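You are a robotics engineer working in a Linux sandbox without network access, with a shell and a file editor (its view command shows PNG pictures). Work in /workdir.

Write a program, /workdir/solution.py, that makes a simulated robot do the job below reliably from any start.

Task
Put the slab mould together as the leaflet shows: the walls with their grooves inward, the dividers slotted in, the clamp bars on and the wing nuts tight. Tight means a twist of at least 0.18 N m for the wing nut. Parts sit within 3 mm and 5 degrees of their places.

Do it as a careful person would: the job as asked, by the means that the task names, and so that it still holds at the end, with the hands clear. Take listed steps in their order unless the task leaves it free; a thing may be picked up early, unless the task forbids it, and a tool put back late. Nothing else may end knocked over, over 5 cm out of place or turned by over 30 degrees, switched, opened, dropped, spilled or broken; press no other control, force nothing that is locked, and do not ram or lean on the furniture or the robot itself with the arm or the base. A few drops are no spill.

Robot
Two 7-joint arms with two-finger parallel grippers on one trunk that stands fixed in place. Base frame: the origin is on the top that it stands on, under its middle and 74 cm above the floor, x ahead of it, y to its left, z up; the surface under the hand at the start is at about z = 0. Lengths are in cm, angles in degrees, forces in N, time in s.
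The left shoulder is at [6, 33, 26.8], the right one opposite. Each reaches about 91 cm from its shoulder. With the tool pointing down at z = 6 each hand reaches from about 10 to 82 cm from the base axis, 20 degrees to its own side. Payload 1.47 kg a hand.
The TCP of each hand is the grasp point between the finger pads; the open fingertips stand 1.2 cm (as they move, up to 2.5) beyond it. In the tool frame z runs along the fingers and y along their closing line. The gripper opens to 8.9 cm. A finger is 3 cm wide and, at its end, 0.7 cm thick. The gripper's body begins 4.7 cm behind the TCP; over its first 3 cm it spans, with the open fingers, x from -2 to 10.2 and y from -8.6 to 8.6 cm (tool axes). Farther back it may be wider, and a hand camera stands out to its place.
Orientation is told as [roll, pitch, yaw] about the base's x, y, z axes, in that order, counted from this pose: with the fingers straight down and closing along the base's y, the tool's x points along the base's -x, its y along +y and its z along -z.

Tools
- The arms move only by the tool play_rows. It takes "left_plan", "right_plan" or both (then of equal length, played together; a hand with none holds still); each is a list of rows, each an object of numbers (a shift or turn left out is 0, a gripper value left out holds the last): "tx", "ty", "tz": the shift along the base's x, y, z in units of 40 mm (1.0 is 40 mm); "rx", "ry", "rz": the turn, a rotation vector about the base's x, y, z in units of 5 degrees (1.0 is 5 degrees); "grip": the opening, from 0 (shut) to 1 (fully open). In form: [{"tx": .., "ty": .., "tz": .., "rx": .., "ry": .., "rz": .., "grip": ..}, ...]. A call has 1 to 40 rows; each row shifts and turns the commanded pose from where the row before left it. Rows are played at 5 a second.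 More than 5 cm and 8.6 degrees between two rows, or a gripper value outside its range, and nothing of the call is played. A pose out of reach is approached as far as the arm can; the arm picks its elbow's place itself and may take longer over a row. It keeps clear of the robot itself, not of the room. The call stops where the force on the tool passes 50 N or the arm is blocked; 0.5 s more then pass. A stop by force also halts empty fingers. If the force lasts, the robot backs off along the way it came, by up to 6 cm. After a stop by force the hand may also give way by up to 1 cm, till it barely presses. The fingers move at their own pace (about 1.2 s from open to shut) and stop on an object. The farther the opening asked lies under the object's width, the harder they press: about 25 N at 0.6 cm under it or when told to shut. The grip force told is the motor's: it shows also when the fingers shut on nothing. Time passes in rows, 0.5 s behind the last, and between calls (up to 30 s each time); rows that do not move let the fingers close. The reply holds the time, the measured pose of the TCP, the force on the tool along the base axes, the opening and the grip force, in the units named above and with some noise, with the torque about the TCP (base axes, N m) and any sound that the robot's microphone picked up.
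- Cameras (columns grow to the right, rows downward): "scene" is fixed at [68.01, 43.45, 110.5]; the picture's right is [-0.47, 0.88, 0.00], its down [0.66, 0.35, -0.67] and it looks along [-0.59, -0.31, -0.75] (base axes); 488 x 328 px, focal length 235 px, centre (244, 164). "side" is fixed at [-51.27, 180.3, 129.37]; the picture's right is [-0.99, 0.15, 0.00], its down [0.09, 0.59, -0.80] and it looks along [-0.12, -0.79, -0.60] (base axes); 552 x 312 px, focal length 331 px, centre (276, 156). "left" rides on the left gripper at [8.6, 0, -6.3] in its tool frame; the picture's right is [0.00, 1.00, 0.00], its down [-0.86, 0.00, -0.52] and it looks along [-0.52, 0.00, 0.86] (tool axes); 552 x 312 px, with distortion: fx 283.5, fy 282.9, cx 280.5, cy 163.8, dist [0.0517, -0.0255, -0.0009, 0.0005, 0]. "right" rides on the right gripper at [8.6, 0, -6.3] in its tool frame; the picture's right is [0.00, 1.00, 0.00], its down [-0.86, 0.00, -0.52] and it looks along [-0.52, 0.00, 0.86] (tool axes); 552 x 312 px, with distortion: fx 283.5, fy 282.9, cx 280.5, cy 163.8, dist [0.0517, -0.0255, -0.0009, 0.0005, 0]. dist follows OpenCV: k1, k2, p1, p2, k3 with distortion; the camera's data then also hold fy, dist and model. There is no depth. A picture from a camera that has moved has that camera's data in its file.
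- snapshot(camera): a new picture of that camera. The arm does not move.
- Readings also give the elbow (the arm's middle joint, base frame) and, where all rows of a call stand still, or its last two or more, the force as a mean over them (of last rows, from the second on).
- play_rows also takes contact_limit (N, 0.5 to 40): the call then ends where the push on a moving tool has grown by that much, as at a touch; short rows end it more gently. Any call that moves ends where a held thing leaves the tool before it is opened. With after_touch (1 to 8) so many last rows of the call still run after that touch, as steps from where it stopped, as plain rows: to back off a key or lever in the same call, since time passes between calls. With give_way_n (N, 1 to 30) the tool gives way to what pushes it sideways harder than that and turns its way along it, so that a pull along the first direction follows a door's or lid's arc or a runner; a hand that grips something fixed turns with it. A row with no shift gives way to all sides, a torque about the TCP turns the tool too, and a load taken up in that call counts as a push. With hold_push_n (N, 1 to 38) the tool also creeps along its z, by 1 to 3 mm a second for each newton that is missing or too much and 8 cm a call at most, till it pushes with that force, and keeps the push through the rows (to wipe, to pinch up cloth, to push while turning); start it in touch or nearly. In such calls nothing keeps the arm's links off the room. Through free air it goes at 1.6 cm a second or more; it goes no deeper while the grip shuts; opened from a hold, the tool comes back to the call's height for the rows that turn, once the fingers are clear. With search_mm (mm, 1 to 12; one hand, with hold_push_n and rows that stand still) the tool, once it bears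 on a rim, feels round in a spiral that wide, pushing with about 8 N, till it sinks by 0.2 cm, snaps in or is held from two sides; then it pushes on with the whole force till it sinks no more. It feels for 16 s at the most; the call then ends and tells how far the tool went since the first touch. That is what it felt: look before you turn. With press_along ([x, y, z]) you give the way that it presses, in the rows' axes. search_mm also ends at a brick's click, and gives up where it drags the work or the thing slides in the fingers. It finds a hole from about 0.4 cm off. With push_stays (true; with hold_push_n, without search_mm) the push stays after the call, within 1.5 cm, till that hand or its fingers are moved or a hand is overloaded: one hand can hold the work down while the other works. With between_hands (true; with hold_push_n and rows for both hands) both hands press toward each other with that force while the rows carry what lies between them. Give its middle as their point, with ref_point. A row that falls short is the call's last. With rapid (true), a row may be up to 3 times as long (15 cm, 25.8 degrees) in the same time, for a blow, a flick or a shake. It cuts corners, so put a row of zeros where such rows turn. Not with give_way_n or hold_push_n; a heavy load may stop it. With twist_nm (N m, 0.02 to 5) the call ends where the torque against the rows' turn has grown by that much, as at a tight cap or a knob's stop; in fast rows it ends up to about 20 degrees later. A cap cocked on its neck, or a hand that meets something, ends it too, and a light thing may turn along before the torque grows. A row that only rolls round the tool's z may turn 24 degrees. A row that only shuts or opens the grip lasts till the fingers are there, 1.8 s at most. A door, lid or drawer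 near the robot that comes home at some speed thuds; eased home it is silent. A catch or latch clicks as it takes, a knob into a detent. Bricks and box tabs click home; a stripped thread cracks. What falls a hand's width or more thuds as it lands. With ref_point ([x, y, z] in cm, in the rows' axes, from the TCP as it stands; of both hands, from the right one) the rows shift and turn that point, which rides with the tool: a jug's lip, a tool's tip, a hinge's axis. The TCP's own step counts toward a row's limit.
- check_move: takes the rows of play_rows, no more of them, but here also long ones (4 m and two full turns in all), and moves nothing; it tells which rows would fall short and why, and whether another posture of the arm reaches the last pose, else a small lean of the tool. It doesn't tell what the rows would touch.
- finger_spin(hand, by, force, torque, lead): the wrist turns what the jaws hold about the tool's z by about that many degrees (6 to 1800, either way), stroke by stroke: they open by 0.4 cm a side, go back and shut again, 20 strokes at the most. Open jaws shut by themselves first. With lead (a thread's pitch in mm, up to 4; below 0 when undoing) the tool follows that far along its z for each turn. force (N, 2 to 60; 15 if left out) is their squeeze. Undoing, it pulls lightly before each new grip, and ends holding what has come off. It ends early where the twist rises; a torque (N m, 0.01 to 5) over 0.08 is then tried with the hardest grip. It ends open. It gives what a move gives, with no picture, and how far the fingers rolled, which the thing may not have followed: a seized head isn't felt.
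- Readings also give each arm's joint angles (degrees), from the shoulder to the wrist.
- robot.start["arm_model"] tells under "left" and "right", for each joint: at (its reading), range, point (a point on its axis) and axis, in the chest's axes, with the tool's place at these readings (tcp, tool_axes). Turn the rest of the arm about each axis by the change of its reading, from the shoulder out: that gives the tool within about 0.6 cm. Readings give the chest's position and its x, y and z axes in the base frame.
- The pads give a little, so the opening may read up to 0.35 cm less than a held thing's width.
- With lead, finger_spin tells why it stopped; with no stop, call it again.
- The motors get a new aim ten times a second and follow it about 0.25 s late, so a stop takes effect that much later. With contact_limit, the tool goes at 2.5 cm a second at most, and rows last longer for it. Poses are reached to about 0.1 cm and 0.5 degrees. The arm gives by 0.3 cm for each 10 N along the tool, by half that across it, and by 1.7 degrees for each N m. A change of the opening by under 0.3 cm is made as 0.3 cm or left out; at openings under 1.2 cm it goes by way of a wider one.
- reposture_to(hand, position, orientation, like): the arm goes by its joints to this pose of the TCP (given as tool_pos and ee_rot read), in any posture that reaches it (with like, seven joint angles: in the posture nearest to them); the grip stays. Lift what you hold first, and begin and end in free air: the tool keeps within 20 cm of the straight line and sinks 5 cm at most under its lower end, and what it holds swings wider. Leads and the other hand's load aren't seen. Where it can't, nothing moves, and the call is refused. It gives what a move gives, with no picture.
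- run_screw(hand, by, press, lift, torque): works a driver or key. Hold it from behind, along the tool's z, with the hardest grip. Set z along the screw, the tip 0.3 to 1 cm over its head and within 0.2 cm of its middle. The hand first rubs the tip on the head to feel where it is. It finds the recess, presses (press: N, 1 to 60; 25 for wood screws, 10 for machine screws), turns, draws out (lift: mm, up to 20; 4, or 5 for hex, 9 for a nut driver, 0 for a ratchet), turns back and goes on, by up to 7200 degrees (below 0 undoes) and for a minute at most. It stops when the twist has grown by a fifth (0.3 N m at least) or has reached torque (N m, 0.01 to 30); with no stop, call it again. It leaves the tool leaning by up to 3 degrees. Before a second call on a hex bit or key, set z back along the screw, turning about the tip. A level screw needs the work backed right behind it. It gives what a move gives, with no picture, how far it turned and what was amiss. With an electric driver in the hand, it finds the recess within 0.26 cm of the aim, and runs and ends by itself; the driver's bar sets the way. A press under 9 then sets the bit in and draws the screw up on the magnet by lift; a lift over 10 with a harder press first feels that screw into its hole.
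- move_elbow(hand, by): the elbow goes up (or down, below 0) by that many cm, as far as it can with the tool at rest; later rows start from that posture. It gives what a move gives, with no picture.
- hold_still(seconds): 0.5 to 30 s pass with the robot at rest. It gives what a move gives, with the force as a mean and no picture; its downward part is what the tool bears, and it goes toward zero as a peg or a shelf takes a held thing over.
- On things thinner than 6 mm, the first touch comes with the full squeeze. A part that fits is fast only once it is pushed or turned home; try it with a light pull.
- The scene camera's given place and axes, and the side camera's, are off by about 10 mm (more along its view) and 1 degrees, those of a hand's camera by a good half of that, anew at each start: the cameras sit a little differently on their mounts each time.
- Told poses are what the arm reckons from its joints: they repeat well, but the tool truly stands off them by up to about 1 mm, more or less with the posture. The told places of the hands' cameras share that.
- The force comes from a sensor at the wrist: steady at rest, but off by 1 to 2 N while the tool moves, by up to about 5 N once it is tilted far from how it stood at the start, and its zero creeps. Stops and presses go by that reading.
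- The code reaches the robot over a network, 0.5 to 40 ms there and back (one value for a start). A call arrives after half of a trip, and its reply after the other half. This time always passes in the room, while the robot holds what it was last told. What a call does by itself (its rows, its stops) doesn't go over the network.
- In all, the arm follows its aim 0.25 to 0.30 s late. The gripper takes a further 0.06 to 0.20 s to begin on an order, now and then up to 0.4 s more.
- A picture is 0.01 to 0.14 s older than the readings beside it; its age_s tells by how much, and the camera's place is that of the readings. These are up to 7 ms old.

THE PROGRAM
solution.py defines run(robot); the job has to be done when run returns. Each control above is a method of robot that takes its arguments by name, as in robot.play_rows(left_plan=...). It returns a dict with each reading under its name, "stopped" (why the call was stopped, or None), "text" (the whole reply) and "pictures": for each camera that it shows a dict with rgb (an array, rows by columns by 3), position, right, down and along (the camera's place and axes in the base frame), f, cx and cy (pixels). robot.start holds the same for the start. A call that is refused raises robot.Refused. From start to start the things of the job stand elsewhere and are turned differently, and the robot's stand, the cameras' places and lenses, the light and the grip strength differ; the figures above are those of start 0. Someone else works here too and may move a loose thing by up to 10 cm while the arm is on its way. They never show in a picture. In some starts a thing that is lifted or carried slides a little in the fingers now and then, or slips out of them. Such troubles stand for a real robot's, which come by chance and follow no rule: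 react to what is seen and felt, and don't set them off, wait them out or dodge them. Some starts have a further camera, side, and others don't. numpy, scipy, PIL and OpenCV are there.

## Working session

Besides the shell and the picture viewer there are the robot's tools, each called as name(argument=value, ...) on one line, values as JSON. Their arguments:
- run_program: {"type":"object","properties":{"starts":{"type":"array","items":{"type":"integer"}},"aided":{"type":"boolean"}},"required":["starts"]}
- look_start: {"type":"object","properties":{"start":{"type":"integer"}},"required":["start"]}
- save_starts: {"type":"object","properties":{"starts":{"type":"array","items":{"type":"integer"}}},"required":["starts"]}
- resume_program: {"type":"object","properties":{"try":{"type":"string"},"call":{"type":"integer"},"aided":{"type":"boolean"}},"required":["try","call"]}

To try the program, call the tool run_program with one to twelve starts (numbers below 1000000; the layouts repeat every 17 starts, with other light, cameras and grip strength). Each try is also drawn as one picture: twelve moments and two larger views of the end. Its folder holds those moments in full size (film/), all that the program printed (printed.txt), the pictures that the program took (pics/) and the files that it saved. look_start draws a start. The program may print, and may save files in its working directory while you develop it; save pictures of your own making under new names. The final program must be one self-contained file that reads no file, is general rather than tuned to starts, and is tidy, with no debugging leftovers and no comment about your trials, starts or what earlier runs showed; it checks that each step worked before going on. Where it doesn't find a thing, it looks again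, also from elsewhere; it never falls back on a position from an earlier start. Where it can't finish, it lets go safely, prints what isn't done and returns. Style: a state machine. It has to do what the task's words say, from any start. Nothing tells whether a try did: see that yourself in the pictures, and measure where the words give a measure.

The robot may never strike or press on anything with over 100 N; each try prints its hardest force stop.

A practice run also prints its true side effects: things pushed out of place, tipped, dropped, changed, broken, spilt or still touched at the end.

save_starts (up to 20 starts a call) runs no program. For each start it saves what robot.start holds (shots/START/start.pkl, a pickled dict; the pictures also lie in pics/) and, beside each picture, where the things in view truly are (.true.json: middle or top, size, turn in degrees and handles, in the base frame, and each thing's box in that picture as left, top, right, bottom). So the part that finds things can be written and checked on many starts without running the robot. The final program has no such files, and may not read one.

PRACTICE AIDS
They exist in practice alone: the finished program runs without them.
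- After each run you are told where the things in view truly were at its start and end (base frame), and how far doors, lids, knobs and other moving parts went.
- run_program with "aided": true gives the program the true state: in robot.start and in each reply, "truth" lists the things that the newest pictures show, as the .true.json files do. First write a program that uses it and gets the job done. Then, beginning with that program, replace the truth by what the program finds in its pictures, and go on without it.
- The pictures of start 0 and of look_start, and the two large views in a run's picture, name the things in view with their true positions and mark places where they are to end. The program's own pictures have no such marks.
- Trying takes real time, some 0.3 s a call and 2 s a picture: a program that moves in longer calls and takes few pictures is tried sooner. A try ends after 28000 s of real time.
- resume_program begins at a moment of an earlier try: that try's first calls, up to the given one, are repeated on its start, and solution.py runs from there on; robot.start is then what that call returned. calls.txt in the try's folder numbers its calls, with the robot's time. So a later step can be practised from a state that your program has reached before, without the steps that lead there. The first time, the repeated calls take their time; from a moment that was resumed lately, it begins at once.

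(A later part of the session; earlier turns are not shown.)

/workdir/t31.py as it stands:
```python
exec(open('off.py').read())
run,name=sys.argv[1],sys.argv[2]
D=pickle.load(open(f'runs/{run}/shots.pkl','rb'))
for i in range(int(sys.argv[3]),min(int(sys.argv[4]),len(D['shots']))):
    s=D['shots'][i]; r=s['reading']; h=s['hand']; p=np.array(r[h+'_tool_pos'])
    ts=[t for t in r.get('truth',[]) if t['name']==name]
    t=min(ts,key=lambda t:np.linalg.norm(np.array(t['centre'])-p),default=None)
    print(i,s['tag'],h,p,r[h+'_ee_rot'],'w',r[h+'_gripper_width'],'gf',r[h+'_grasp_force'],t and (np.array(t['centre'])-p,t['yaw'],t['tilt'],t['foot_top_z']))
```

```bash
cd /workdir && python t31.py 028_start19 "short wall" 38 62 | cut -c1-170; grep -n -E "^== (line_up|pick_up|seat|hover)|refit|rest" runs/028_start19/out.txt | sed -n 20,60p | sed -e 's/array//g; s/  */ /g' | cut -c1-130
```

```text
38 line_up right [20.55 -1.54 16.63] [-0.3, -0.1, -84.2] w 1.2 gf 21.5 (array([ 15.35,  26.54, -13.33]), -180.0, 0, [0.8, 5.8])
39 line_up right [20.58 -1.48  7.97] [-0.1, 0.1, -84.7] w 1.2 gf 22.3 (array([15.32, 26.48, -4.67]), -180.0, 0, [0.8, 5.8])
40 line_up right [20.56 -1.49  7.93] [0.0, -0.1, -84.8] w 1.2 gf 21.8 (array([15.34, 26.49, -4.63]), -180.0, 0, [0.8, 5.8])
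41 let_go right [20.62 -1.62 13.77] [0.0, 0.0, -84.8] w 8.88 gf 0.1 (array([ 15.28,  26.62, -10.47]), -180.0, 0, [0.8, 5.8])
42 hover right [34.27 25.01 12.69] [-0.6, -0.1, 0.2] w 2.72 gf 0.1 (array([ 1.63, -0.01, -9.39]), -180.0, 0, [0.8, 5.8])
43 search_near left [32.9  30.65 19.66] [0.0, 0.1, -75.7] w 8.88 gf 0.1 (array([  3.  ,  -0.65, -16.36]), -180.0, 0, [0.8, 5.8])
44 search_near left [39.79 27.43 19.66] [-0.1, -0.1, -155.6] w 8.88 gf 0.1 (array([ -3.89,   2.57, -16.36]), -180.0, 0, [0.8, 5.8])
45 search_near left [37.71 20.16 19.66] [0.1, 0.2, 124.2] w 8.88 gf 0.0 (array([ -1.91,   4.84, -16.36]), -180.0, 0, [0.8, 5.8])
46 search_near left [30.11 20.88 19.59] [0.0, -0.2, 44.3] w 8.88 gf 0.0 (array([  5.69,   4.12, -16.29]), -180.0, 0, [0.8, 5.8])
47 hover right [34.33 24.89 12.6 ] [0.7, 0.2, 0.2] w 2.69 gf 0.1 (array([ 1.47,  0.11, -9.3 ]), -180.0, 0, [0.8, 5.8])
48 search_near left [32.89 30.62 19.65] [-0.1, 0.1, -76.0] w 8.88 gf 0.1 (array([  3.01,  -0.62, -16.35]), -180.0, 0, [0.8, 5.8])
49 search_near left [39.72 27.36 19.63] [0.2, 0.1, -155.7] w 8.88 gf 0.2 (array([ -3.82,   2.64, -16.33]), -180.0, 0, [0.8, 5.8])
50 search_near left [37.66 20.07 19.71] [0.2, 0.0, 124.0] w 8.88 gf 0.0 (array([ -1.96,   1.43, -17.11]), 179.0, 90, [2.0, 3.2])
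51 search_near left [30.09 20.81 19.6 ] [0.1, 0.2, 44.0] w 8.88 gf 0.0 (array([  5.61,   0.69, -17.  ]), 179.0, 90, [2.0, 3.2])
52 hover right [39.16 21.46 11.48] [0.1, 0.0, 178.6] w 6.56 gf 0.1 (array([-3.46,  0.04, -8.88]), 179.0, 90, [2.0, 3.2])
53 hand_over right [34.88 27.23 16.83] [-45.2, 0.0, -163.8] w 4.99 gf 21.8 (array([-3.78,  0.27, -1.33]), -164.0, 135, [13.2, 17.7])
54 hand_over left [27.75 33.42 22.09] [-44.6, 0.2, 16.5] w 2.72 gf 0.0 (array([ 3.35, -5.92, -6.59]), -164.0, 135, [13.2, 17.7])
55 line_up left [ 28.95 -11.38  16.65] [-0.1, -0.1, 5.4] w 1.2 gf 22.7 (array([ 1.55,  0.18, -2.55]), -175.0, 179, [11.5, 16.7])
56 line_up left [ 28.78 -11.42  12.59] [0.1, 0.0, 5.4] w 1.2 gf 21.7 (array([ 1.52,  0.12, -2.49]), -174.0, 180, [7.5, 12.6])
57 line_up left [ 28.8  -11.45  12.45] [0.0, 0.0, 5.2] w 1.2 gf 22.2 (array([ 1.5 ,  0.15, -2.45]), -175.0, 180, [7.4, 12.5])
58 let_go left [ 28.72 -11.43  13.71] [0.2, 0.0, 5.2] w 8.88 gf 0.0 (array([ 1.58,  0.13, -9.21]), -175.0, 180, [2.0, 7.0])
59 hover right [34.44 30.06 12.59] [-0.4, -0.1, 0.1] w 2.75 gf 0.2 (array([ 1.46, -0.06, -9.29]), -180.0, 0, [0.8, 5.8])
60 line_up right [27.    6.43 16.68] [0.0, 0.1, 5.6] w 1.2 gf 21.9 (array([ 1.5 ,  0.17, -2.58]), -174.0, 2, [11.3, 16.9])
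61 line_up right [27.12  6.51 16.71] [0.1, 0.1, 5.1] w 1.2 gf 21.4 (array([ 1.38,  0.09, -2.61]), -175.0, 8, [10.5, 17.7])
133: refit q 1.00 0.98 [137. 46.] [-0.076 0.027 -0.054 0. -0. 0.187] [0.006 0.003 0.01 0. 0. 0.037]
135:== pick_up call 232 real 493 clock 433.1 shot 43
163:== hover call 259 real 540 clock 489.0 shot 47
166: refit q 1.00 0.98 [137. 46.] [-0.064 0.046 -0.003 0. 0. 0.054] [0.006 0.003 0.01 0. 0. 0.035]
168:== pick_up call 271 real 567 clock 529.6 shot 48
196:== hover call 298 real 609 clock 585.1 shot 52
200: refit q 1.00 0.98 [134. 40.] [-0.069 -0.029 -0. -0. -0. 0.098] [0.008 0.003 0.011 0. 0. 0.037]
202:== pick_up call 311 real 633 clock 627.3 shot 53
209: refit q 0.82 0.55 [94. 63.] [-0.022 -0.171 0.039 2.543 -0.008 -0.921] [0.014 0.016 0.036 0.796 0.048 0.167]
216:== line_up call 339 real 688 clock 683.9 shot 55
218: refit q 0.95 0.95 [42. 18.] [-0.033 0.007 -0. -0. -0. 0.069] [0.003 0.009 0. 0. 0. 0.114]
221: rest True 0.173 (([-0.6, 0.4, 0.6]), ([ 0.02, -0.23, 0.02]))
222: refit q 0.98 0.95 [42. 18.] [-0.035 -0.014 -0. 0. -0. 0.126] [0.003 0.009 0. 0. 0. 0.098]
226: refit q 1.00 0.95 [42. 18.] [ 0.031 0.03 0. 0. 0. -0.016] [0.003 0.009 0. 0. 0. 0.099]
230:== seat call 363 real 725 clock 721.4 shot 58
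244:== hover call 377 real 749 clock 748.9 shot 59
247: refit q 0.99 0.98 [137. 46.] [-0.09 0.062 -0.051 -0. -0. 0.237] [0.006 0.003 0.01 0. 0. 0.035]
249:== pick_up call 390 real 775 clock 789.8 shot 60
253:== line_up call 395 real 782 clock 798.4 shot 60
254: refit q 0.67 0.95 [42. 18.] [-0.088 0.022 -0. 0. 0. 0.396] [0.003 0.01 0. 0. 0. 0.126]
257: rest False -0.835 (([ 0.6, -0.1, 2.3]), ([-0.06, 0.23, 0.02]))
262:== line_up call 404 real 800 clock 816.4 shot 61
263: refit q 0.14 0.09 [48. 21.] [ 0.941 0.002 0. 0. -0. -0.027] [0.02 0.015 0. 0. 0. 0.222]
266: rest False -0.822 (([ 0.7, -0.6, 2.6]), ([0.02, 0.26, 0.03]))
270:== line_up call 411 real 813 clock 828.9 shot 62
271: refit q 0.14 0.13 [53. 21.] [ 1.13 -0.021 0. -0. -0. -0.046] [0.011 0.015 0. 0. 0. 0.226]
274: rest False -0.909 (([-0.2, -0.9, 2.2]), ([0.02, 0.18, 0.03]))
278:== line_up call 418 real 826 clock 841.5 shot 63
279: refit q 0.29 0.57 [52. 21.] [ 1.083 -0.014 0. 0. -0. 0.105] [0.003 0.014 0. 0. 0. 0.203]
282: rest False -0.871 (([ 0. , -0.3, 1.9]), ([0. , 0.13, 0.01]))
286:== line_up call 425 real 838 clock 854.0 shot 64
287: refit q 0.15 0.10 [50. 18.] [ 0.937 -0.017 0. -0. -0. 0.217] [0.024 0.015 0. 0. 0. 0.218]
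290: rest False -0.959 (([0. , 0.1, 1.3]), ([ 0.03, 0.14, -0.04]))
294:== line_up call 432 real 851 clock 866.6 shot 65
295: refit q 0.18 0.20 [50. 18.] [ 0.943 -0.031 0. 0. -0. -0.088] [0.014 0.014 0. 0. 0. 0.226]
298: rest False -0.898 (([ 0. , -0.4, 1.6]), ([0.02, 0.13, 0.01]))
302:== line_up call 439 real 862 clock 879.1 shot 66
303: refit q 0.19 0.27 [50. 20.] [ 0.938 0.064 0. -0. -0. -0.012] [0.012 0.016 0. 0. 0. 0.189]
306: rest False -0.847 (([-0.4, -0.9, 1.7]), ([0. , 0.15, 0.03]))
310:== line_up call 446 real 876 clock 891.7 shot 67
311: refit q 0.10 0.05 [42. 18.] [ 0.055 0.007 0. -0. -0. 0.111] [0.997 0.015 0. 0. 0. 0.249]
```

View /workdir/runs/028_start17/film.png

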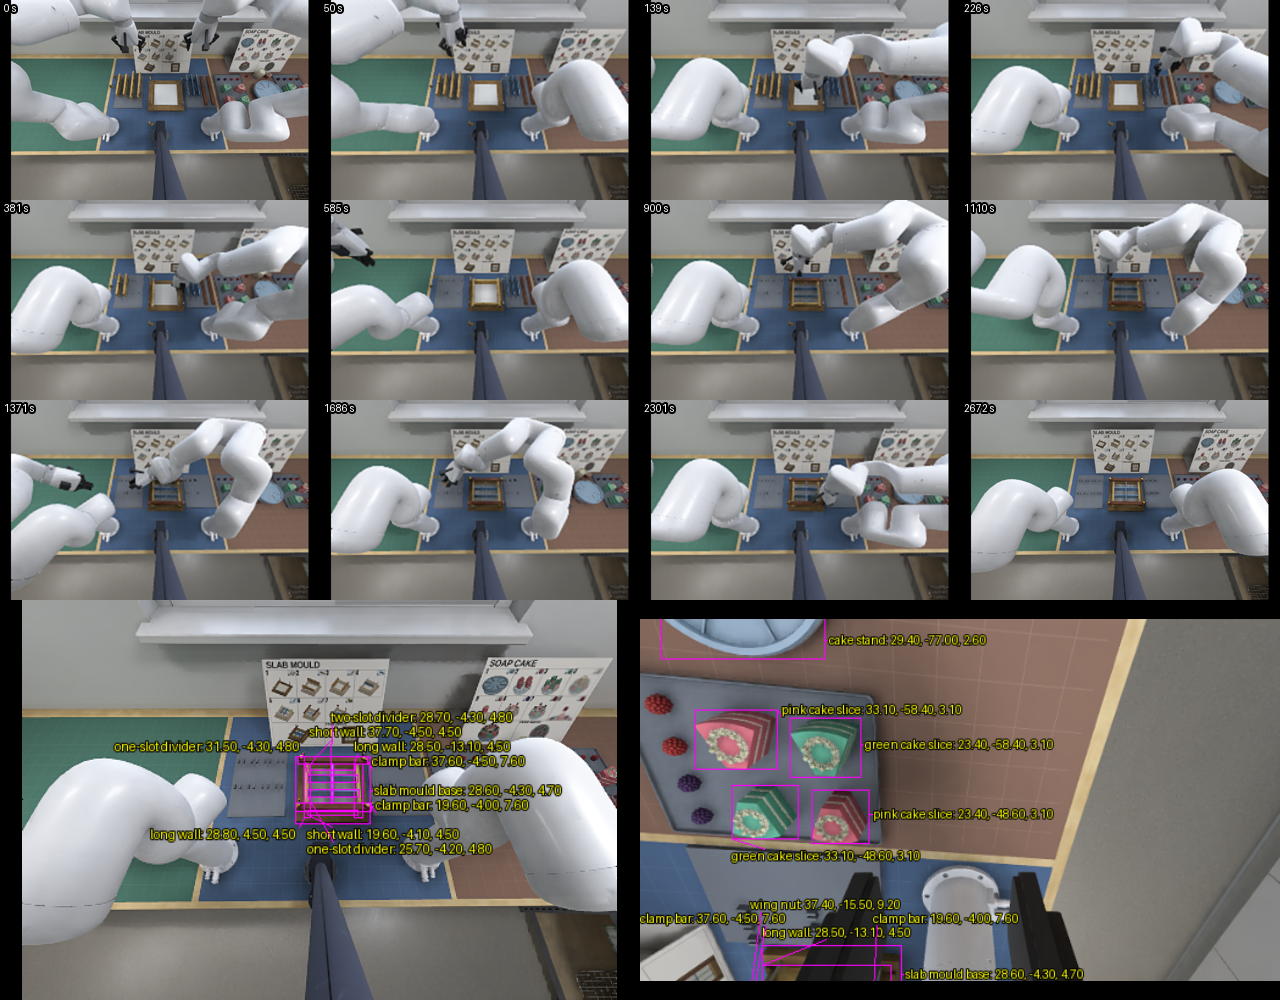

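```bash
cd /workdir && wc -l src/*.py && cat build.sh && cat src/h_job.py
```

```text
   119 src/a_head.py
    85 src/b_boxes.py
   298 src/c_arm.py
   181 src/d_parts.py
   202 src/e_camera.py
   190 src/f_find.py
   118 src/f_nuts.py
   104 src/f_strays.py
    96 src/fa_mould.py
   214 src/g_room.py
   241 src/ga_grips.py
   593 src/h_job.py
  2441 total
#!/bin/bash
# usage: build.sh [extra dev files]; without extras: the final program (log lines stripped)
cd /workdir
if [ $# -eq 0 ]; then cat src/*.py | grep -v '^\s*log(' > solution.py; else cat src/*.py "$@" > solution.py; fi
cat src/*.py > tmp/lib.py


# ---------------------------------------------------------------- the job

OUTLOOKS = ((28, 20, 42), (44, 14, 42), (14, 52, 42))
PECKS = [(0, 0, 0), (0, 0.06, 0), (0, -0.06, 0), (0.07, 0, 0), (-0.07, 0, 0), (0, 0, 0.4), (0, 0, -0.4),
         (0.06, 0.1, 0), (-0.06, -0.1, 0), (-0.12, 0.05, 0), (0.12, -0.05, 0)]
NUT_PECKS = [np.zeros(3)] + [radius * direction(angle) for radius, step in ((0.13, 60), (0.26, 30))
                             for angle in range(90, 450, step)]
NUDGES = [(0, 0), (0.09, 0), (-0.09, 0), (0.17, 0), (-0.17, 0), (0, 0.09), (0, -0.09)]
REACHES = [(0, 0), (0, 0.2), (0, -0.2), (0, 0.4), (0, -0.4), (0.4, 0), (-0.4, 0)]
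TIGHT = 0.36  # N m, with a margin for the noise of the reading and for settling
STROKE_END = 195
SLACK = 90  # degrees by which a wing nut first stays short of the bar
SETBACKS_PER_PART, SETBACKS_IN_ALL = 8, 30


class Job:
    """The state machine. Each state is a method that returns the next state, or None at the end."""

    def __init__(self, robot):
        link = Link(robot)
        self.arms = [Arm(link, hand) for hand in HANDS]
        self.room = Room(self.arms)
        self.planner = Planner(self.room)
        self.views, self.bench = [], None
        self.plan = self.goal = self.sought = self.stray = None
        self.setbacks = self.all_setbacks = 0

    @property
    def mould(self):
        return self.room.mould

    @property
    def hold(self):
        return self.plan.holds[0]

    def nearest_first(self, point):
        return sorted(self.arms, key=lambda arm: np.linalg.norm((point - arm.chain.shoulder)[:2]))

    # ------------------------------------------------------------ finding everything

    def look_around(self):
        """Each hand turns on the spot, high up, to find the base and the leaflet."""
        for arm in self.arms:
            arm.line(arm.pose.at_height(max(38, arm.pose.p[2])))
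            spot = arm.pose.p
            if self.setbacks:
                spot = OUTLOOKS[self.setbacks % len(OUTLOOKS)] * np.array([1, np.sign(arm.chain.shoulder[1]), 1])
                self.room.park(self.room.other(arm))
            azimuth = heading(spot - arm.chain.shoulder)
            rolls = np.linspace(30, 330, 5)[::1 if (arm.pose.yaw + 180 - azimuth) % 360 < 180 else -1]
            arm.reposture(Pose(spot, tool_axes(azimuth + rolls[0])))
            for roll in rolls:
                arm.line(Pose(spot, tool_axes(azimuth + roll)))
                self.views.append(self.room.view(arm))
            arm.straighten()
        base = find_base(self.views)
        if base is None:
            raise Trouble("the base was not found")
        for arm in self.arms:
            white_balance(self.views, base, arm.eye)
        leaflet = find_leaflet(self.views, base)
        if leaflet is None:
            raise Trouble("the leaflet was not found")
        self.room.mould, self.room.fixtures = Mould(base), leaflet_boxes(leaflet) + wall_boxes(leaflet)
        self.room.other_work = leaflet_boxes(leaflet, 36, 120)
        self.bench = Pose(base.p, leaflet.R)
        return self.calibrate

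    def calibrate(self):
        """Views of the base from all round give its place, and how the cameras sit on the hands."""
        base = self.mould.base
        middle = base.pose(FLOOR_TOP * Z)
        for arm in self.nearest_first(middle)[::-1]:
            poses = self.room.viewpoints(arm, middle, 30, 5)
            poses += self.room.viewpoints(arm, middle, 25, 2, slants=(0, 15, 45))[::-1]
            self.views += self.room.views_from(arm, poses)
        eyes, trials = [arm.eye for arm in self.arms], []
        for quarter in (0, 90):
            for eye in eyes:
                eye.error = np.zeros(6)
            group = Group([Thing(BASE, base.pose.turned(quarter * Z))], (1, 1, 0.05, 0, 0, 4))
            fit(self.views, [group], eyes=eyes, reaches=(12, 9) + COARSE)
            trials.append((group.quality, group.things[0].pose, [eye.error for eye in eyes]))
        quality, base.pose, errors = max(trials, key=lambda trial: trial[0])
        log('  calibrate', [t[0] for t in trials], base.pose.p, base.pose.yaw, errors)
        if quality < 0.6:
            raise Trouble("the base's outline does not fit the pictures")
        for eye, error in zip(eyes, errors):
            eye.error = error
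            white_balance(self.views, base.pose, eye)
        return self.survey

    def look_over(self, spots, distance, count):
        """Views of spots on the bench, each by the nearer arm that can see it."""
        plans = {arm: [] for arm in self.arms}
        for spot in spots:
            wanted = count
            for arm in self.nearest_first(spot):
                poses = self.room.viewpoints(arm, spot, distance, wanted) if wanted else []
                plans[arm] += poses
                wanted -= len(poses)
        return [view for arm, poses in plans.items() for view in self.room.views_from(arm, poses)]

    def survey(self):
        """Finds the parts in their holders and the wing nuts on the bench."""
        room, base = self.room, self.mould.base
        self.views += self.look_over(self.bench([(x, 3, 3) for x in (-36, -22, 22, 36)]), 30, 2)
        for kinds, count in (([LONG_WALL], 2), ([SHORT_WALL], 2), ([ONE_SLOT, TWO_SLOT], 3), ([BAR], 2)):
            frame = self.bench.at_height(base.pose.p[2] + HOLDER_TOP)
            room.loose += find_standing(self.views, kinds, frame, (56, 28), room.things, count)
        groups = [Group([base], (1, 1, 0.1, 0, 0, 4))] + [Group([thing], LOOSE) for thing in room.loose]
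        fit(self.views, groups, eyes=[arm.eye for arm in self.arms], reaches=(5,) + FINE)
        self.mould.level = base.pose.p[2]
        for kinds, width, rim in (((LONG_WALL, SHORT_WALL), 20.0, 2.5), ((ONE_SLOT, TWO_SLOT), 21.5, 1.75)):
            parts = [thing for thing in room.loose if thing.kind in kinds]
            if parts:
                holder = Holder(parts, self.bench, width, rim)
                room.fixtures += holder.boxes
                room.free_spots += holder.free_spots
                room.other_work += holder.beyond if ONE_SLOT in kinds else Boxes()
        room.loose += find_nuts(self.views, self.bench, (65, 50), (0.9,), room.things)
        log('  eyes', [a.eye.error for a in self.arms], [round(g.quality, 2) for g in groups], 'base', base.pose.p, base.pose.yaw)
        log(*['  found %s %s %.1f\n' % (t.kind.name, t.middle, t.pose.yaw) for t in room.loose])
        self.setbacks = 0
        return self.make_room

    def make_room(self):
        """Where a place lies too near a shoulder for either hand, draws the empty base a little way on by a rail."""
        base, shift = self.mould.base, self.planner.best_slide()
        log('  slide', shift)
        holds = [hold for hold in self.planner.picks(base, RAIL_GRIPS)
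                 if self.room.effort(hold.arm, (base.pose @ hold.grip.pose).moved(shift), 1, base) < math.inf]
        if not shift.any() or not holds:
            return self.choose
        arm, grip = holds[0].arm, holds[0].grip
        self.room.park(self.room.other(arm))
        arm.set_opening(grip.opening)
        self.room.go(arm, (base.pose @ grip.pose).raised(8))
        arm.straighten()
        self.mould.measure([self.room.view(arm)], self.room.things)
        goal = base.pose @ grip.pose
        arm.line(goal.raised(1.5))
        arm.feel(goal.p - arm.pose.p)
        if arm.pose.p[2] > goal.p[2] + 0.3 or not grip.fits(arm.shut()):
            arm.release(grip.opening)
            raise Trouble("the fingers missed the base's rail")
        start = arm.pose.p
        arm.feel(shift, limit=25, step=0.3)
        log('  slid', arm.pose.p - start, arm.wrench())
        self.mould.move_to(base.pose.moved((arm.pose.p - start) * [1, 1, 0]))
        arm.release(grip.opening)
        self.mould.measure([self.room.view(arm)], self.room.things)
        return self.choose

    def find_mould(self):
        """Looks for the mould anew, from all sides."""
        base = self.mould.base.pose
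        for arm in self.arms:
            self.room.back_out(arm)
        views = self.look_over([base(FLOOR_TOP * Z)], 36, 5)
        found = find_base(views)
        if found is None:
            raise MouldMoved("the mould was not found")
        self.mould.move_to(flat(*found.p[:2], base.p[2], base.yaw + wrap(found.yaw - base.yaw, 90)))
        self.mould.measure(views, self.room.things, 1.5)
        return self.regroup

    def find(self, views, kind, point, radius):
        """Adds a part that the views show near a point to those known; tells whether there was one."""
        if kind is NUT:
            found = find_nuts(views, flat(*point[:2]), (radius, radius), (0.9, 3.0, 8.5), self.room.things)
        else:
            found = list(filter(None, [find_stray(views, kind, point, radius, self.room.things)]))
        log('  find', kind.name, point, [(t.middle, t.pose.R[2]) for t in found])
        self.room.loose += found
        self.stray = min(found, key=lambda thing: np.linalg.norm(thing.middle - point), default=None)
        return bool(found)

    def search_near(self):
        """Looks from all sides where a part was last known to be, and then round that spot."""
        kind, spot = self.sought[0], np.r_[self.sought[1][:2], 2.0]
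        views = self.look_over([spot], 28, 4)
        if not self.find(views, kind, spot, 15):
            views += self.look_over([spot + 17 * direction(angle) for angle in range(0, 360, 90)], 30, 2)
            self.find(views, kind, spot, 30)
        return self.choose

    def search_wide(self):
        """Looks over the whole bench, spot by spot, for a part of the kind that is wanted next."""
        kind = self.mould.open_places()[0].kind
        spots = self.bench([(x, y, 2) for x in (0, -28, 28, -52, 52) for y in (4, -20)])
        for spot in spots:
            if self.find(self.look_over([spot], 32, 3), kind, spot, 20):
                return self.choose
        print(f"No {kind.name} was found.")
        return self.give_up

    # ------------------------------------------------------------ fetching a part

    def choose(self):
        """Chooses the next part, its place, the hands and the grips; a part that had strayed goes first."""
        places = self.mould.open_places()
        if not places:
            return self.tighten if self.mould.untried else self.finish
        things = [thing for thing in self.room.loose if thing.kind is places[0].kind]
        if not things:
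            return self.search_wide
        for place, thing in itertools.product(places, things):
            if self.mould.contains(place, thing):
                return self.adopt(place, thing)
        self.plan = self.planner.plan(places, [self.stray]) if self.stray in things else None
        self.plan = self.plan or self.planner.plan(places, things)
        if not self.plan:
            self.room.other_work = Boxes()
            self.room.loose.remove(things[0])
            raise Missing(f"no way was found to fetch a {things[0].kind.name}", things[0].kind, things[0].middle)
        log('  plan', self.plan.thing.kind.name, self.plan.thing.middle, [(h.arm.hand, h.grip.pose.p, h.grip.pose.R[:, 2], round(h.cost, 1), h.place and h.place.pose.p, h.turn) for h in self.plan.holds], [m.p for m in self.plan.meetings], self.plan.spot and self.plan.spot.p)
        return self.hover

    def adopt(self, place, thing):
        """Goes on with a part that has slipped into its place."""
        if thing.kind is not NUT:
            self.room.loose.remove(thing)
            place.thing = Thing(place.kind, self.mould.target(place))
            return self.choose
        thing.pose = flat(*self.mould.target(place).p[:2], self.mould.base.pose.p[2] + THREAD_TOP, thing.pose.yaw)
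        self.reach_nut(place, thing)
        self.room.loose.remove(thing)
        thing.pose = self.target.at_height(self.target.p[2] + self.nut_gap() - 0.1).turned(-self.swept(thing.pose.yaw) * Z)
        self.hold.arm.set_opening(STROKE_OPENING)
        return self.run_down

    def hover(self):
        """Looks at the part from just above; if it has moved, the plan is made anew."""
        thing, arm, grip = self.plan.thing, self.hold.arm, self.hold.grip
        pose, stance = thing.pose, thing.stance
        self.room.park(self.room.other(arm))
        arm.set_opening(grip.opening)
        self.room.go(arm, (pose @ grip.pose).backed(7))
        arm.straighten()
        if not relocate(thing, self.room.view(arm), self.room.things):
            self.room.loose.remove(thing)
            raise Missing(f"the {thing.kind.name} is not where it was", thing.kind, thing.middle)
        self.goal = thing.stance @ stance.inv() @ pose @ grip.pose
        shift, turn = pose.gap(thing.pose)
        log('  relocated', thing.middle, shift, turn)
        return self.choose if np.linalg.norm(shift) > 1 or np.linalg.norm(turn) > 15 else self.pick_up

    def pick_up(self):
        """Feels down to the part, shuts the fingers on it and lifts it."""
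        thing, arm, grip = self.plan.thing, self.hold.arm, self.hold.grip
        along = self.goal.R[:, 2]
        arm.line(self.goal.backed(3.5))
        touched = arm.feel(self.goal.p + 0.3 * grip.low * along - arm.pose.p, step=0.3)
        log('  down', touched, arm.pose.gap(self.goal))
        if touched and (self.goal.p - arm.pose.p) @ along > 0.5:
            arm.release(grip.opening)
            raise Trouble(f"the fingers met something at the {thing.kind.name}")
        if touched:
            arm.play([row(-(0.12 + finger_reach(grip.width) - finger_reach(grip.opening)) * along), row()])
        width = arm.shut()
        log('  gripped', width, grip.width, arm.pose.gap(self.goal))
        if not (grip.fits(width) or self.plan.spot and width > 0.2):
            arm.release(grip.opening)
            raise Trouble(f"the fingers missed the {thing.kind.name}")
        self.room.loose.remove(thing)
        arm.take(thing)
        if arm.feel(2 * Z, limit=10, step=0.4):
            arm.release(grip.opening)
            raise Missing(f"the {thing.kind.name} did not come free", thing.kind, thing.middle)
        arm.line(self.room.within_reach(arm, arm.pose.raised(5)))
        return self.carry

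    def carry(self):
        if len(self.plan.holds) > 1:
            return self.hand_over
        return self.lay_down if self.plan.spot else self.line_up

    def hand_over(self):
        """The other hand takes the part in free air."""
< truncated lines 302-314 >
...er.take(Thing(load.kind, giver.load.pose @ taking.grip.symmetry))
        taking.grip = taking.grip.mirrored(taking.grip.symmetry)
        del self.plan.holds[0], self.plan.meetings[0]
        giver.release(giving.grip.opening)
        self.room.park(giver)
        return self.carry

    @staticmethod
    def reach_for(giver, taker, grip):
        """Feels in with open fingers, a little to one side after each bump; tells whether they got the part."""
        for aside in REACHES:
            giver.check_hold()
            goal = giver.load.pose @ grip.pose @ Pose(np.r_[aside, 0])
            taker.line(goal.backed(3.5))
            taker.feel(goal.p - taker.pose.p, limit=2.5, step=0.25)
            log('  reach', aside, taker.pose.gap(goal))
            if np.linalg.norm(goal.p - taker.pose.p) < 0.3 and grip.fits(taker.shut()):
                log('  taken', taker.opening, taker.wrench())
                return True
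            taker.release(grip.opening)
        return False

    def lay_down(self):
        """Lays the part on a free spot, to be fetched from there."""
        arm, kind = self.hold.arm, self.plan.thing.kind
        self.room.park(self.room.other(arm))
        self.room.go(arm, self.plan.spot.raised(6))
        arm.line(self.plan.spot.raised(2))
        if not arm.feel(-3 * Z, limit=2.0):
            raise Trouble(f"the {kind.name} found nothing to lie on")
        self.sought = kind, arm.pose.p
        self.setbacks += 1
        arm.release(arm.opening + 2)
        return self.search_near if self.setbacks <= SETBACKS_PER_PART else self.give_up

    # ------------------------------------------------------------ putting it in its place

    @property
    def target(self):
        return self.mould.target(self.hold.place, self.hold.turn)

    @property
    def foot(self):
        """Height of the held part's foot over the base's."""
        return self.hold.arm.load.pose.p[2] - self.mould.base.pose.p[2]

    def aim(self, height, aside=(0, 0, 0)):
        """The tool's pose that holds the part over its place, with its foot at a height; aside is x, y and yaw."""
        part = self.target.at_height(self.mould.base.pose.p[2] + height) @ flat(aside[0], aside[1], 0, aside[2])
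        return part @ self.hold.arm.held.pose.inv()

    def measure(self, doubt):
        """One view shows both the held part and the mould."""
        arm = self.hold.arm
        view, load = self.room.view(arm), arm.load
        if load.kind is not NUT:
            refit(load, [view], (doubt, 0.1, 0, 0, 0, 0.3), Pose(arm.pose.p, load.pose.R))
            arm.held.pose = arm.pose.inv() @ load.pose
        self.mould.measure([view], self.room.things + [load], doubt)

    def line_up(self):
        """Brings the part over its place; a touch on the rest beside it levels the part and tells its height."""
        arm, place = self.hold.arm, self.hold.place
        self.room.park(self.room.other(arm))
        self.room.go(arm, self.aim(STUD_TOP + 2.5))
        arm.straighten()
        self.measure(1.0)
        aside = self.mould.base.pose.R @ (place.rest - place.pose.p) * [1, 1, 0]
        arm.follow([self.aim(height).moved(aside) for height in (STUD_TOP + 2.5, place.rest[2] + 1.5)])
        touched = arm.feel(-2.5 * Z, limit=3 if place.kind is NUT else 7, step=0.12)
        log('  rest', touched, round(self.foot - place.rest[2], 3), arm.wrench())
        if touched:
            load = arm.load.pose
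            level = load.turned(math.degrees(load.R[2, 0]) * load.R[:, 1], arm.pose(1.5 * Z))
            arm.held.pose = arm.pose.inv() @ level.at_height(self.mould.base.pose.p[2] + place.rest[2])
        arm.line(arm.pose.raised(place.entry + 0.6 - self.foot))
        if not touched:
            raise Trouble(f"the {place.kind.name} did not meet the mould")
        for _ in range(2):
            arm.settle(self.aim(place.entry + 0.5))
            self.measure(0.15)
            log('  line up', arm.pose.gap(self.aim(place.entry + 0.5)))
        return self.seat

    def seat(self):
        """Lowers the part very gently, a little to one side each time that it stands on a rim."""
        arm, place = self.hold.arm, self.hold.place
        pecks, limit = (NUT_PECKS, 2.0) if place.kind is NUT else (PECKS, 1.0)
        for aside in pecks:
            arm.settle(self.aim(place.entry + 0.3, aside))
            log('   peck', aside, self.target.local(arm.load.pose.p), round(wrap(arm.load.pose.yaw - self.target.yaw), 2))
            arm.feel((place.entry - 0.45 - self.foot) * Z, limit=limit, step=0.06)
            log('     at', round(self.foot - place.entry, 2), self.target.local(arm.load.pose.p))
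            if self.foot < place.entry - 0.3 and self.press_home():
                self.plan.thing.pose = self.target.at_height(self.mould.base.pose.p[2] + place.home)
                return self.run_down if place.kind is NUT else self.let_go
            arm.play(rows_between(arm.pose, arm.pose.raised(place.entry + 0.3 - self.foot), 0.5))
        raise Trouble(f"the {place.kind.name} did not go in")

    def press_home(self):
        """Slides the part down in its guides, with a nudge where it catches; tells whether it is seated."""
        arm, place = self.hold.arm, self.hold.place
        axes, last = self.target.R[:, :2], np.zeros(2)
        for nudge in np.array(NUDGES):
            if nudge.any():
                arm.play([row(0.25 * Z), row(axes @ (nudge - last))])
                last = nudge
            arm.feel((place.home - 0.3 - self.foot) * Z, limit=4.5)
            log('   pressed', nudge, round(self.foot - place.home, 2), [w @ self.target.R for w in arm.wrench()])
            if self.foot < place.home + 0.15:
                return True
        return False

    def let_go(self):
        """Lets go, presses the part's far end down, and checks from above that the part is in its place."""
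        arm, place, grip = self.hold.arm, self.hold.place, self.hold.grip
        thing = Thing(place.kind, self.target)
        arm.set_opening(grip.opening)
        arm.line(arm.pose.raised(5))
        far = -np.sign(grip.pose.p[0]) * place.kind.length
        if abs(self.press(thing, far * np.array([0.3, 0.15, 0]), 12)) > 0.3:
            raise Missing(f"the {place.kind.name} is not down in its place", place.kind, thing.middle)
        place.thing = thing
        arm.line((thing.pose @ grip.pose).backed(7))
        arm.set_opening(FULL_OPEN)
        astray = self.mould.measure([self.room.view(arm)], self.room.things)
        log(*['     %s %s %.2f\n' % (p.kind.name, (self.mould.base.pose.inv() @ p.thing.pose).p - p.pose.p, wrap((self.mould.base.pose.inv() @ p.thing.pose).yaw - p.pose.yaw, 180)) for p in self.mould.places if p.thing])
        if thing in astray:
            place.thing = None
            raise Missing(f"the {place.kind.name} does not sit in its place", place.kind, thing.middle)
        self.setbacks = 0
        return self.choose

    def press(self, thing, spots, force):
        """Presses on a part with shut fingers, at the first spot in reach; returns by how much it stands too high."""
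        arm, start = self.hold.arm, self.hold.arm.pose
        tips = [Pose(thing.pose((spot, 0, thing.kind.height)), start.R) for spot in spots]
        tools = [tip.backed(finger_reach(0)).raised(1.5 * abs(start.R[2, 0])) for tip in tips]
        hand, obstacles = gripper_boxes(0), self.room.obstacles(arm)
        tool = next((tool for tool in tools if self.room.gap(arm, tool.raised(1), hand, obstacles, 4) > 0.5), tools[-1])
        arm.shut()
        arm.follow([tool.at_height(start.p[2]), tool.raised(1.6)])
        arm.feel(-2.4 * Z, limit=force, step=0.2)
        excess = arm.pose.p[2] - tool.p[2]
        log('  press', thing.kind.name, thing.pose.local(tool.p), round(excess, 3), arm.read('contact_force'))
        arm.line(tool.at_height(start.p[2]))
        return excess

    # ------------------------------------------------------------ the wing nuts

    def reach_nut(self, place, nut):
        """Brings open fingers down round a wing nut that is on its stud."""
        puts = self.planner.puts([place], nut)
        if not puts:
            raise Trouble("no hand can turn the wing nut")
        self.plan = Plan(nut, puts[:1])
        arm = self.hold.arm
        self.room.park(self.room.other(arm))
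        arm.set_opening(STROKE_OPENING)
        self.room.go(arm, self.stroke_pose.raised(STROKE_LIFT))
        arm.straighten()
        self.mould.measure([self.room.view(arm)], self.room.things)
        arm.line(self.stroke_pose.raised(1.5))
        if arm.feel(self.stroke_pose.p - arm.pose.p, step=0.3):
            raise Trouble("the fingers met something at the wing nut")

    def swept(self, yaw):
        """How many degrees into a stroke a wing nut's yaw lies."""
        return wrap(self.target.yaw - yaw - 100) + 100

    @property
    def stroke_pose(self):
        """The tool's pose on the wing nut, as early in a stroke as its wings allow."""
        nut = self.plan.thing.pose
        angle = wrap(self.swept(nut.yaw) - 80, 180) + 80
        return self.target.at_height(nut.p[2] + 0.1).turned(-angle * Z) @ self.hold.grip.pose

    def regrip(self):
        """Opens the fingers, rolls back and takes the wings anew."""
        arm, start = self.hold.arm, self.stroke_pose
        arm.held = None
        back = self.swept(arm.pose.yaw + 180) - self.swept(start.yaw + 180)
        arm.play([row(opening=STROKE_OPENING)] + roll_rows(back, 22.5))
        arm.play(rows_between(arm.pose, start) + [row(opening=0)])
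        log('  regrip', round(self.swept(start.yaw + 180)), arm.opening, arm.pose.gap(start), arm.read('contact_force'), arm.link.reading['clock'])
        if not self.hold.grip.fits(arm.opening):
            arm.release(STROKE_OPENING, STROKE_LIFT)
            self.hold.place.thing = None
            raise Missing("the fingers missed the wing nut on its stud", NUT, start.p)

    def turn_nut(self, angle, step, **limit):
        """Screws the wing nut on by an angle, or to the end of the stroke; tells whether it was stopped early."""
        arm, nut = self.hold.arm, self.plan.thing
        if arm.held or arm.opening > 1 or self.swept(arm.pose.yaw + 180) > STROKE_END - 15:
            self.regrip()
        before = self.swept(arm.pose.yaw + 180)
        stopped = arm.play(roll_rows(-min(angle, STROKE_END - before), step), **limit)
        turned = self.swept(arm.pose.yaw + 180) - before
        nut.pose = flat(*self.target.p[:2], nut.pose.p[2] - THREAD_PITCH * turned / 360, arm.pose.yaw + 180)
        log('   turned', round(turned, 1), bool(stopped), 'deg %.0f' % ((self.target.p[2] - nut.pose.p[2]) * 3600), arm.read('contact_force'), arm.read('wrist_torque'), arm.opening, said(arm.link.reading['text']))
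        return stopped is not None

    def nut_gap(self):
        """How far the wing nut is over the bar, as a touch on its wings tells."""
        self.hold.arm.release(STROKE_OPENING, 3)
        return self.press(Thing(NUT, self.target), [0], 3)

    def run_down(self):
        """Spins the wing nut down to just over the bar, for one tight nut alone would tip the bar up."""
        nut, place = self.plan.thing, self.hold.place
        for _ in range(16):
            left = (nut.pose.p[2] - self.target.p[2]) / THREAD_PITCH * 360 - SLACK
            if left < 10 or self.turn_nut(left, 22.5, twist_nm=0.2):
                break
        if abs(self.nut_gap()) > 0.3:
            raise Missing("the wing nut has not gone down its stud", NUT, nut.middle)
        place.thing, self.setbacks = nut, 0
        return self.choose

    def tighten(self):
        """Turns the next wing nut till it meets the bar, then step by step till it bears the twist of a tight one."""
        place = self.mould.untried[0]
        self.reach_nut(place, place.thing)
        arm = self.hold.arm
        idle = arm.twist(2)
        for _ in range(6):
            if self.turn_nut(180, 5, twist_nm=0.15):
                break
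        for _ in range(40):
            self.turn_nut(4, 2)
            twist = arm.read("wrist_torque")[2] - idle
            twist = arm.twist(6) - idle if twist > TIGHT - 0.12 else twist
            log('    twist', round(twist, 3), round(idle, 3))
            if twist > TIGHT:
                arm.release(STROKE_OPENING, STROKE_LIFT)
                del self.mould.untried[0]
                self.setbacks = 0
                return self.choose
        arm.release(STROKE_OPENING, STROKE_LIFT)
        raise Trouble("the wing nut does not get tight")

    # ------------------------------------------------------------ setbacks and the end

    def setback(self, state, trouble):
        """The state to go on with after a trouble."""
        print(f"Setback: {trouble}.")
        self.setbacks += 1
        self.all_setbacks += 1
        if state in (self.give_up, self.finish):
            return None
        if self.setbacks > SETBACKS_PER_PART or self.all_setbacks > SETBACKS_IN_ALL:
            return self.give_up
        if state in (self.look_around, self.calibrate):
            return self.look_around
        if isinstance(trouble, MouldMoved) or state == self.find_mould:
            return self.find_mould
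        if isinstance(trouble, Missing):
            self.sought = trouble.kind, trouble.point
            return self.search_near
        if state in (self.hover, self.pick_up):
            self.planner.failed_picks.append(self.plan.thing.pose @ self.hold.grip.pose)
        return self.regroup

    def regroup(self):
        """Lifts the hands clear, and takes the job up again."""
        for arm in self.arms:
            self.room.back_out(arm)
        return self.carry if any(arm.held for arm in self.arms) else self.choose

    def give_up(self):
        """Lays down what a hand still holds."""
        for arm in self.arms:
            if arm.held:
                with contextlib.suppress(Trouble):
                    self.room.go(arm, (self.plan.thing.pose @ arm.held.pose.inv()).raised(3))
                arm.feel(-arm.pose.p[2] * Z, step=0.3)
                arm.release(arm.opening + 1.5)
        return self.finish

    def finish(self):
        """Takes the hands away, and tells what isn't done."""
        places = self.mould.places if self.mould else [place for step in leaflet_steps() for place in step]
        left = [place.kind.name for place in places if not place.thing]
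        left += ["tightening the wing nuts"] if not self.mould or self.mould.untried else []
        print("Not done: " + ", ".join(left) + "." if left else "The mould is put together.")
        for arm in self.arms:
            with contextlib.suppress(Trouble):
                self.room.park(arm)
        return None


def run(robot):
    job = Job(robot)
    state = job.look_around
    while state:
        try:
            state = state()
        except Trouble as trouble:
            state = job.setback(state, trouble)
```

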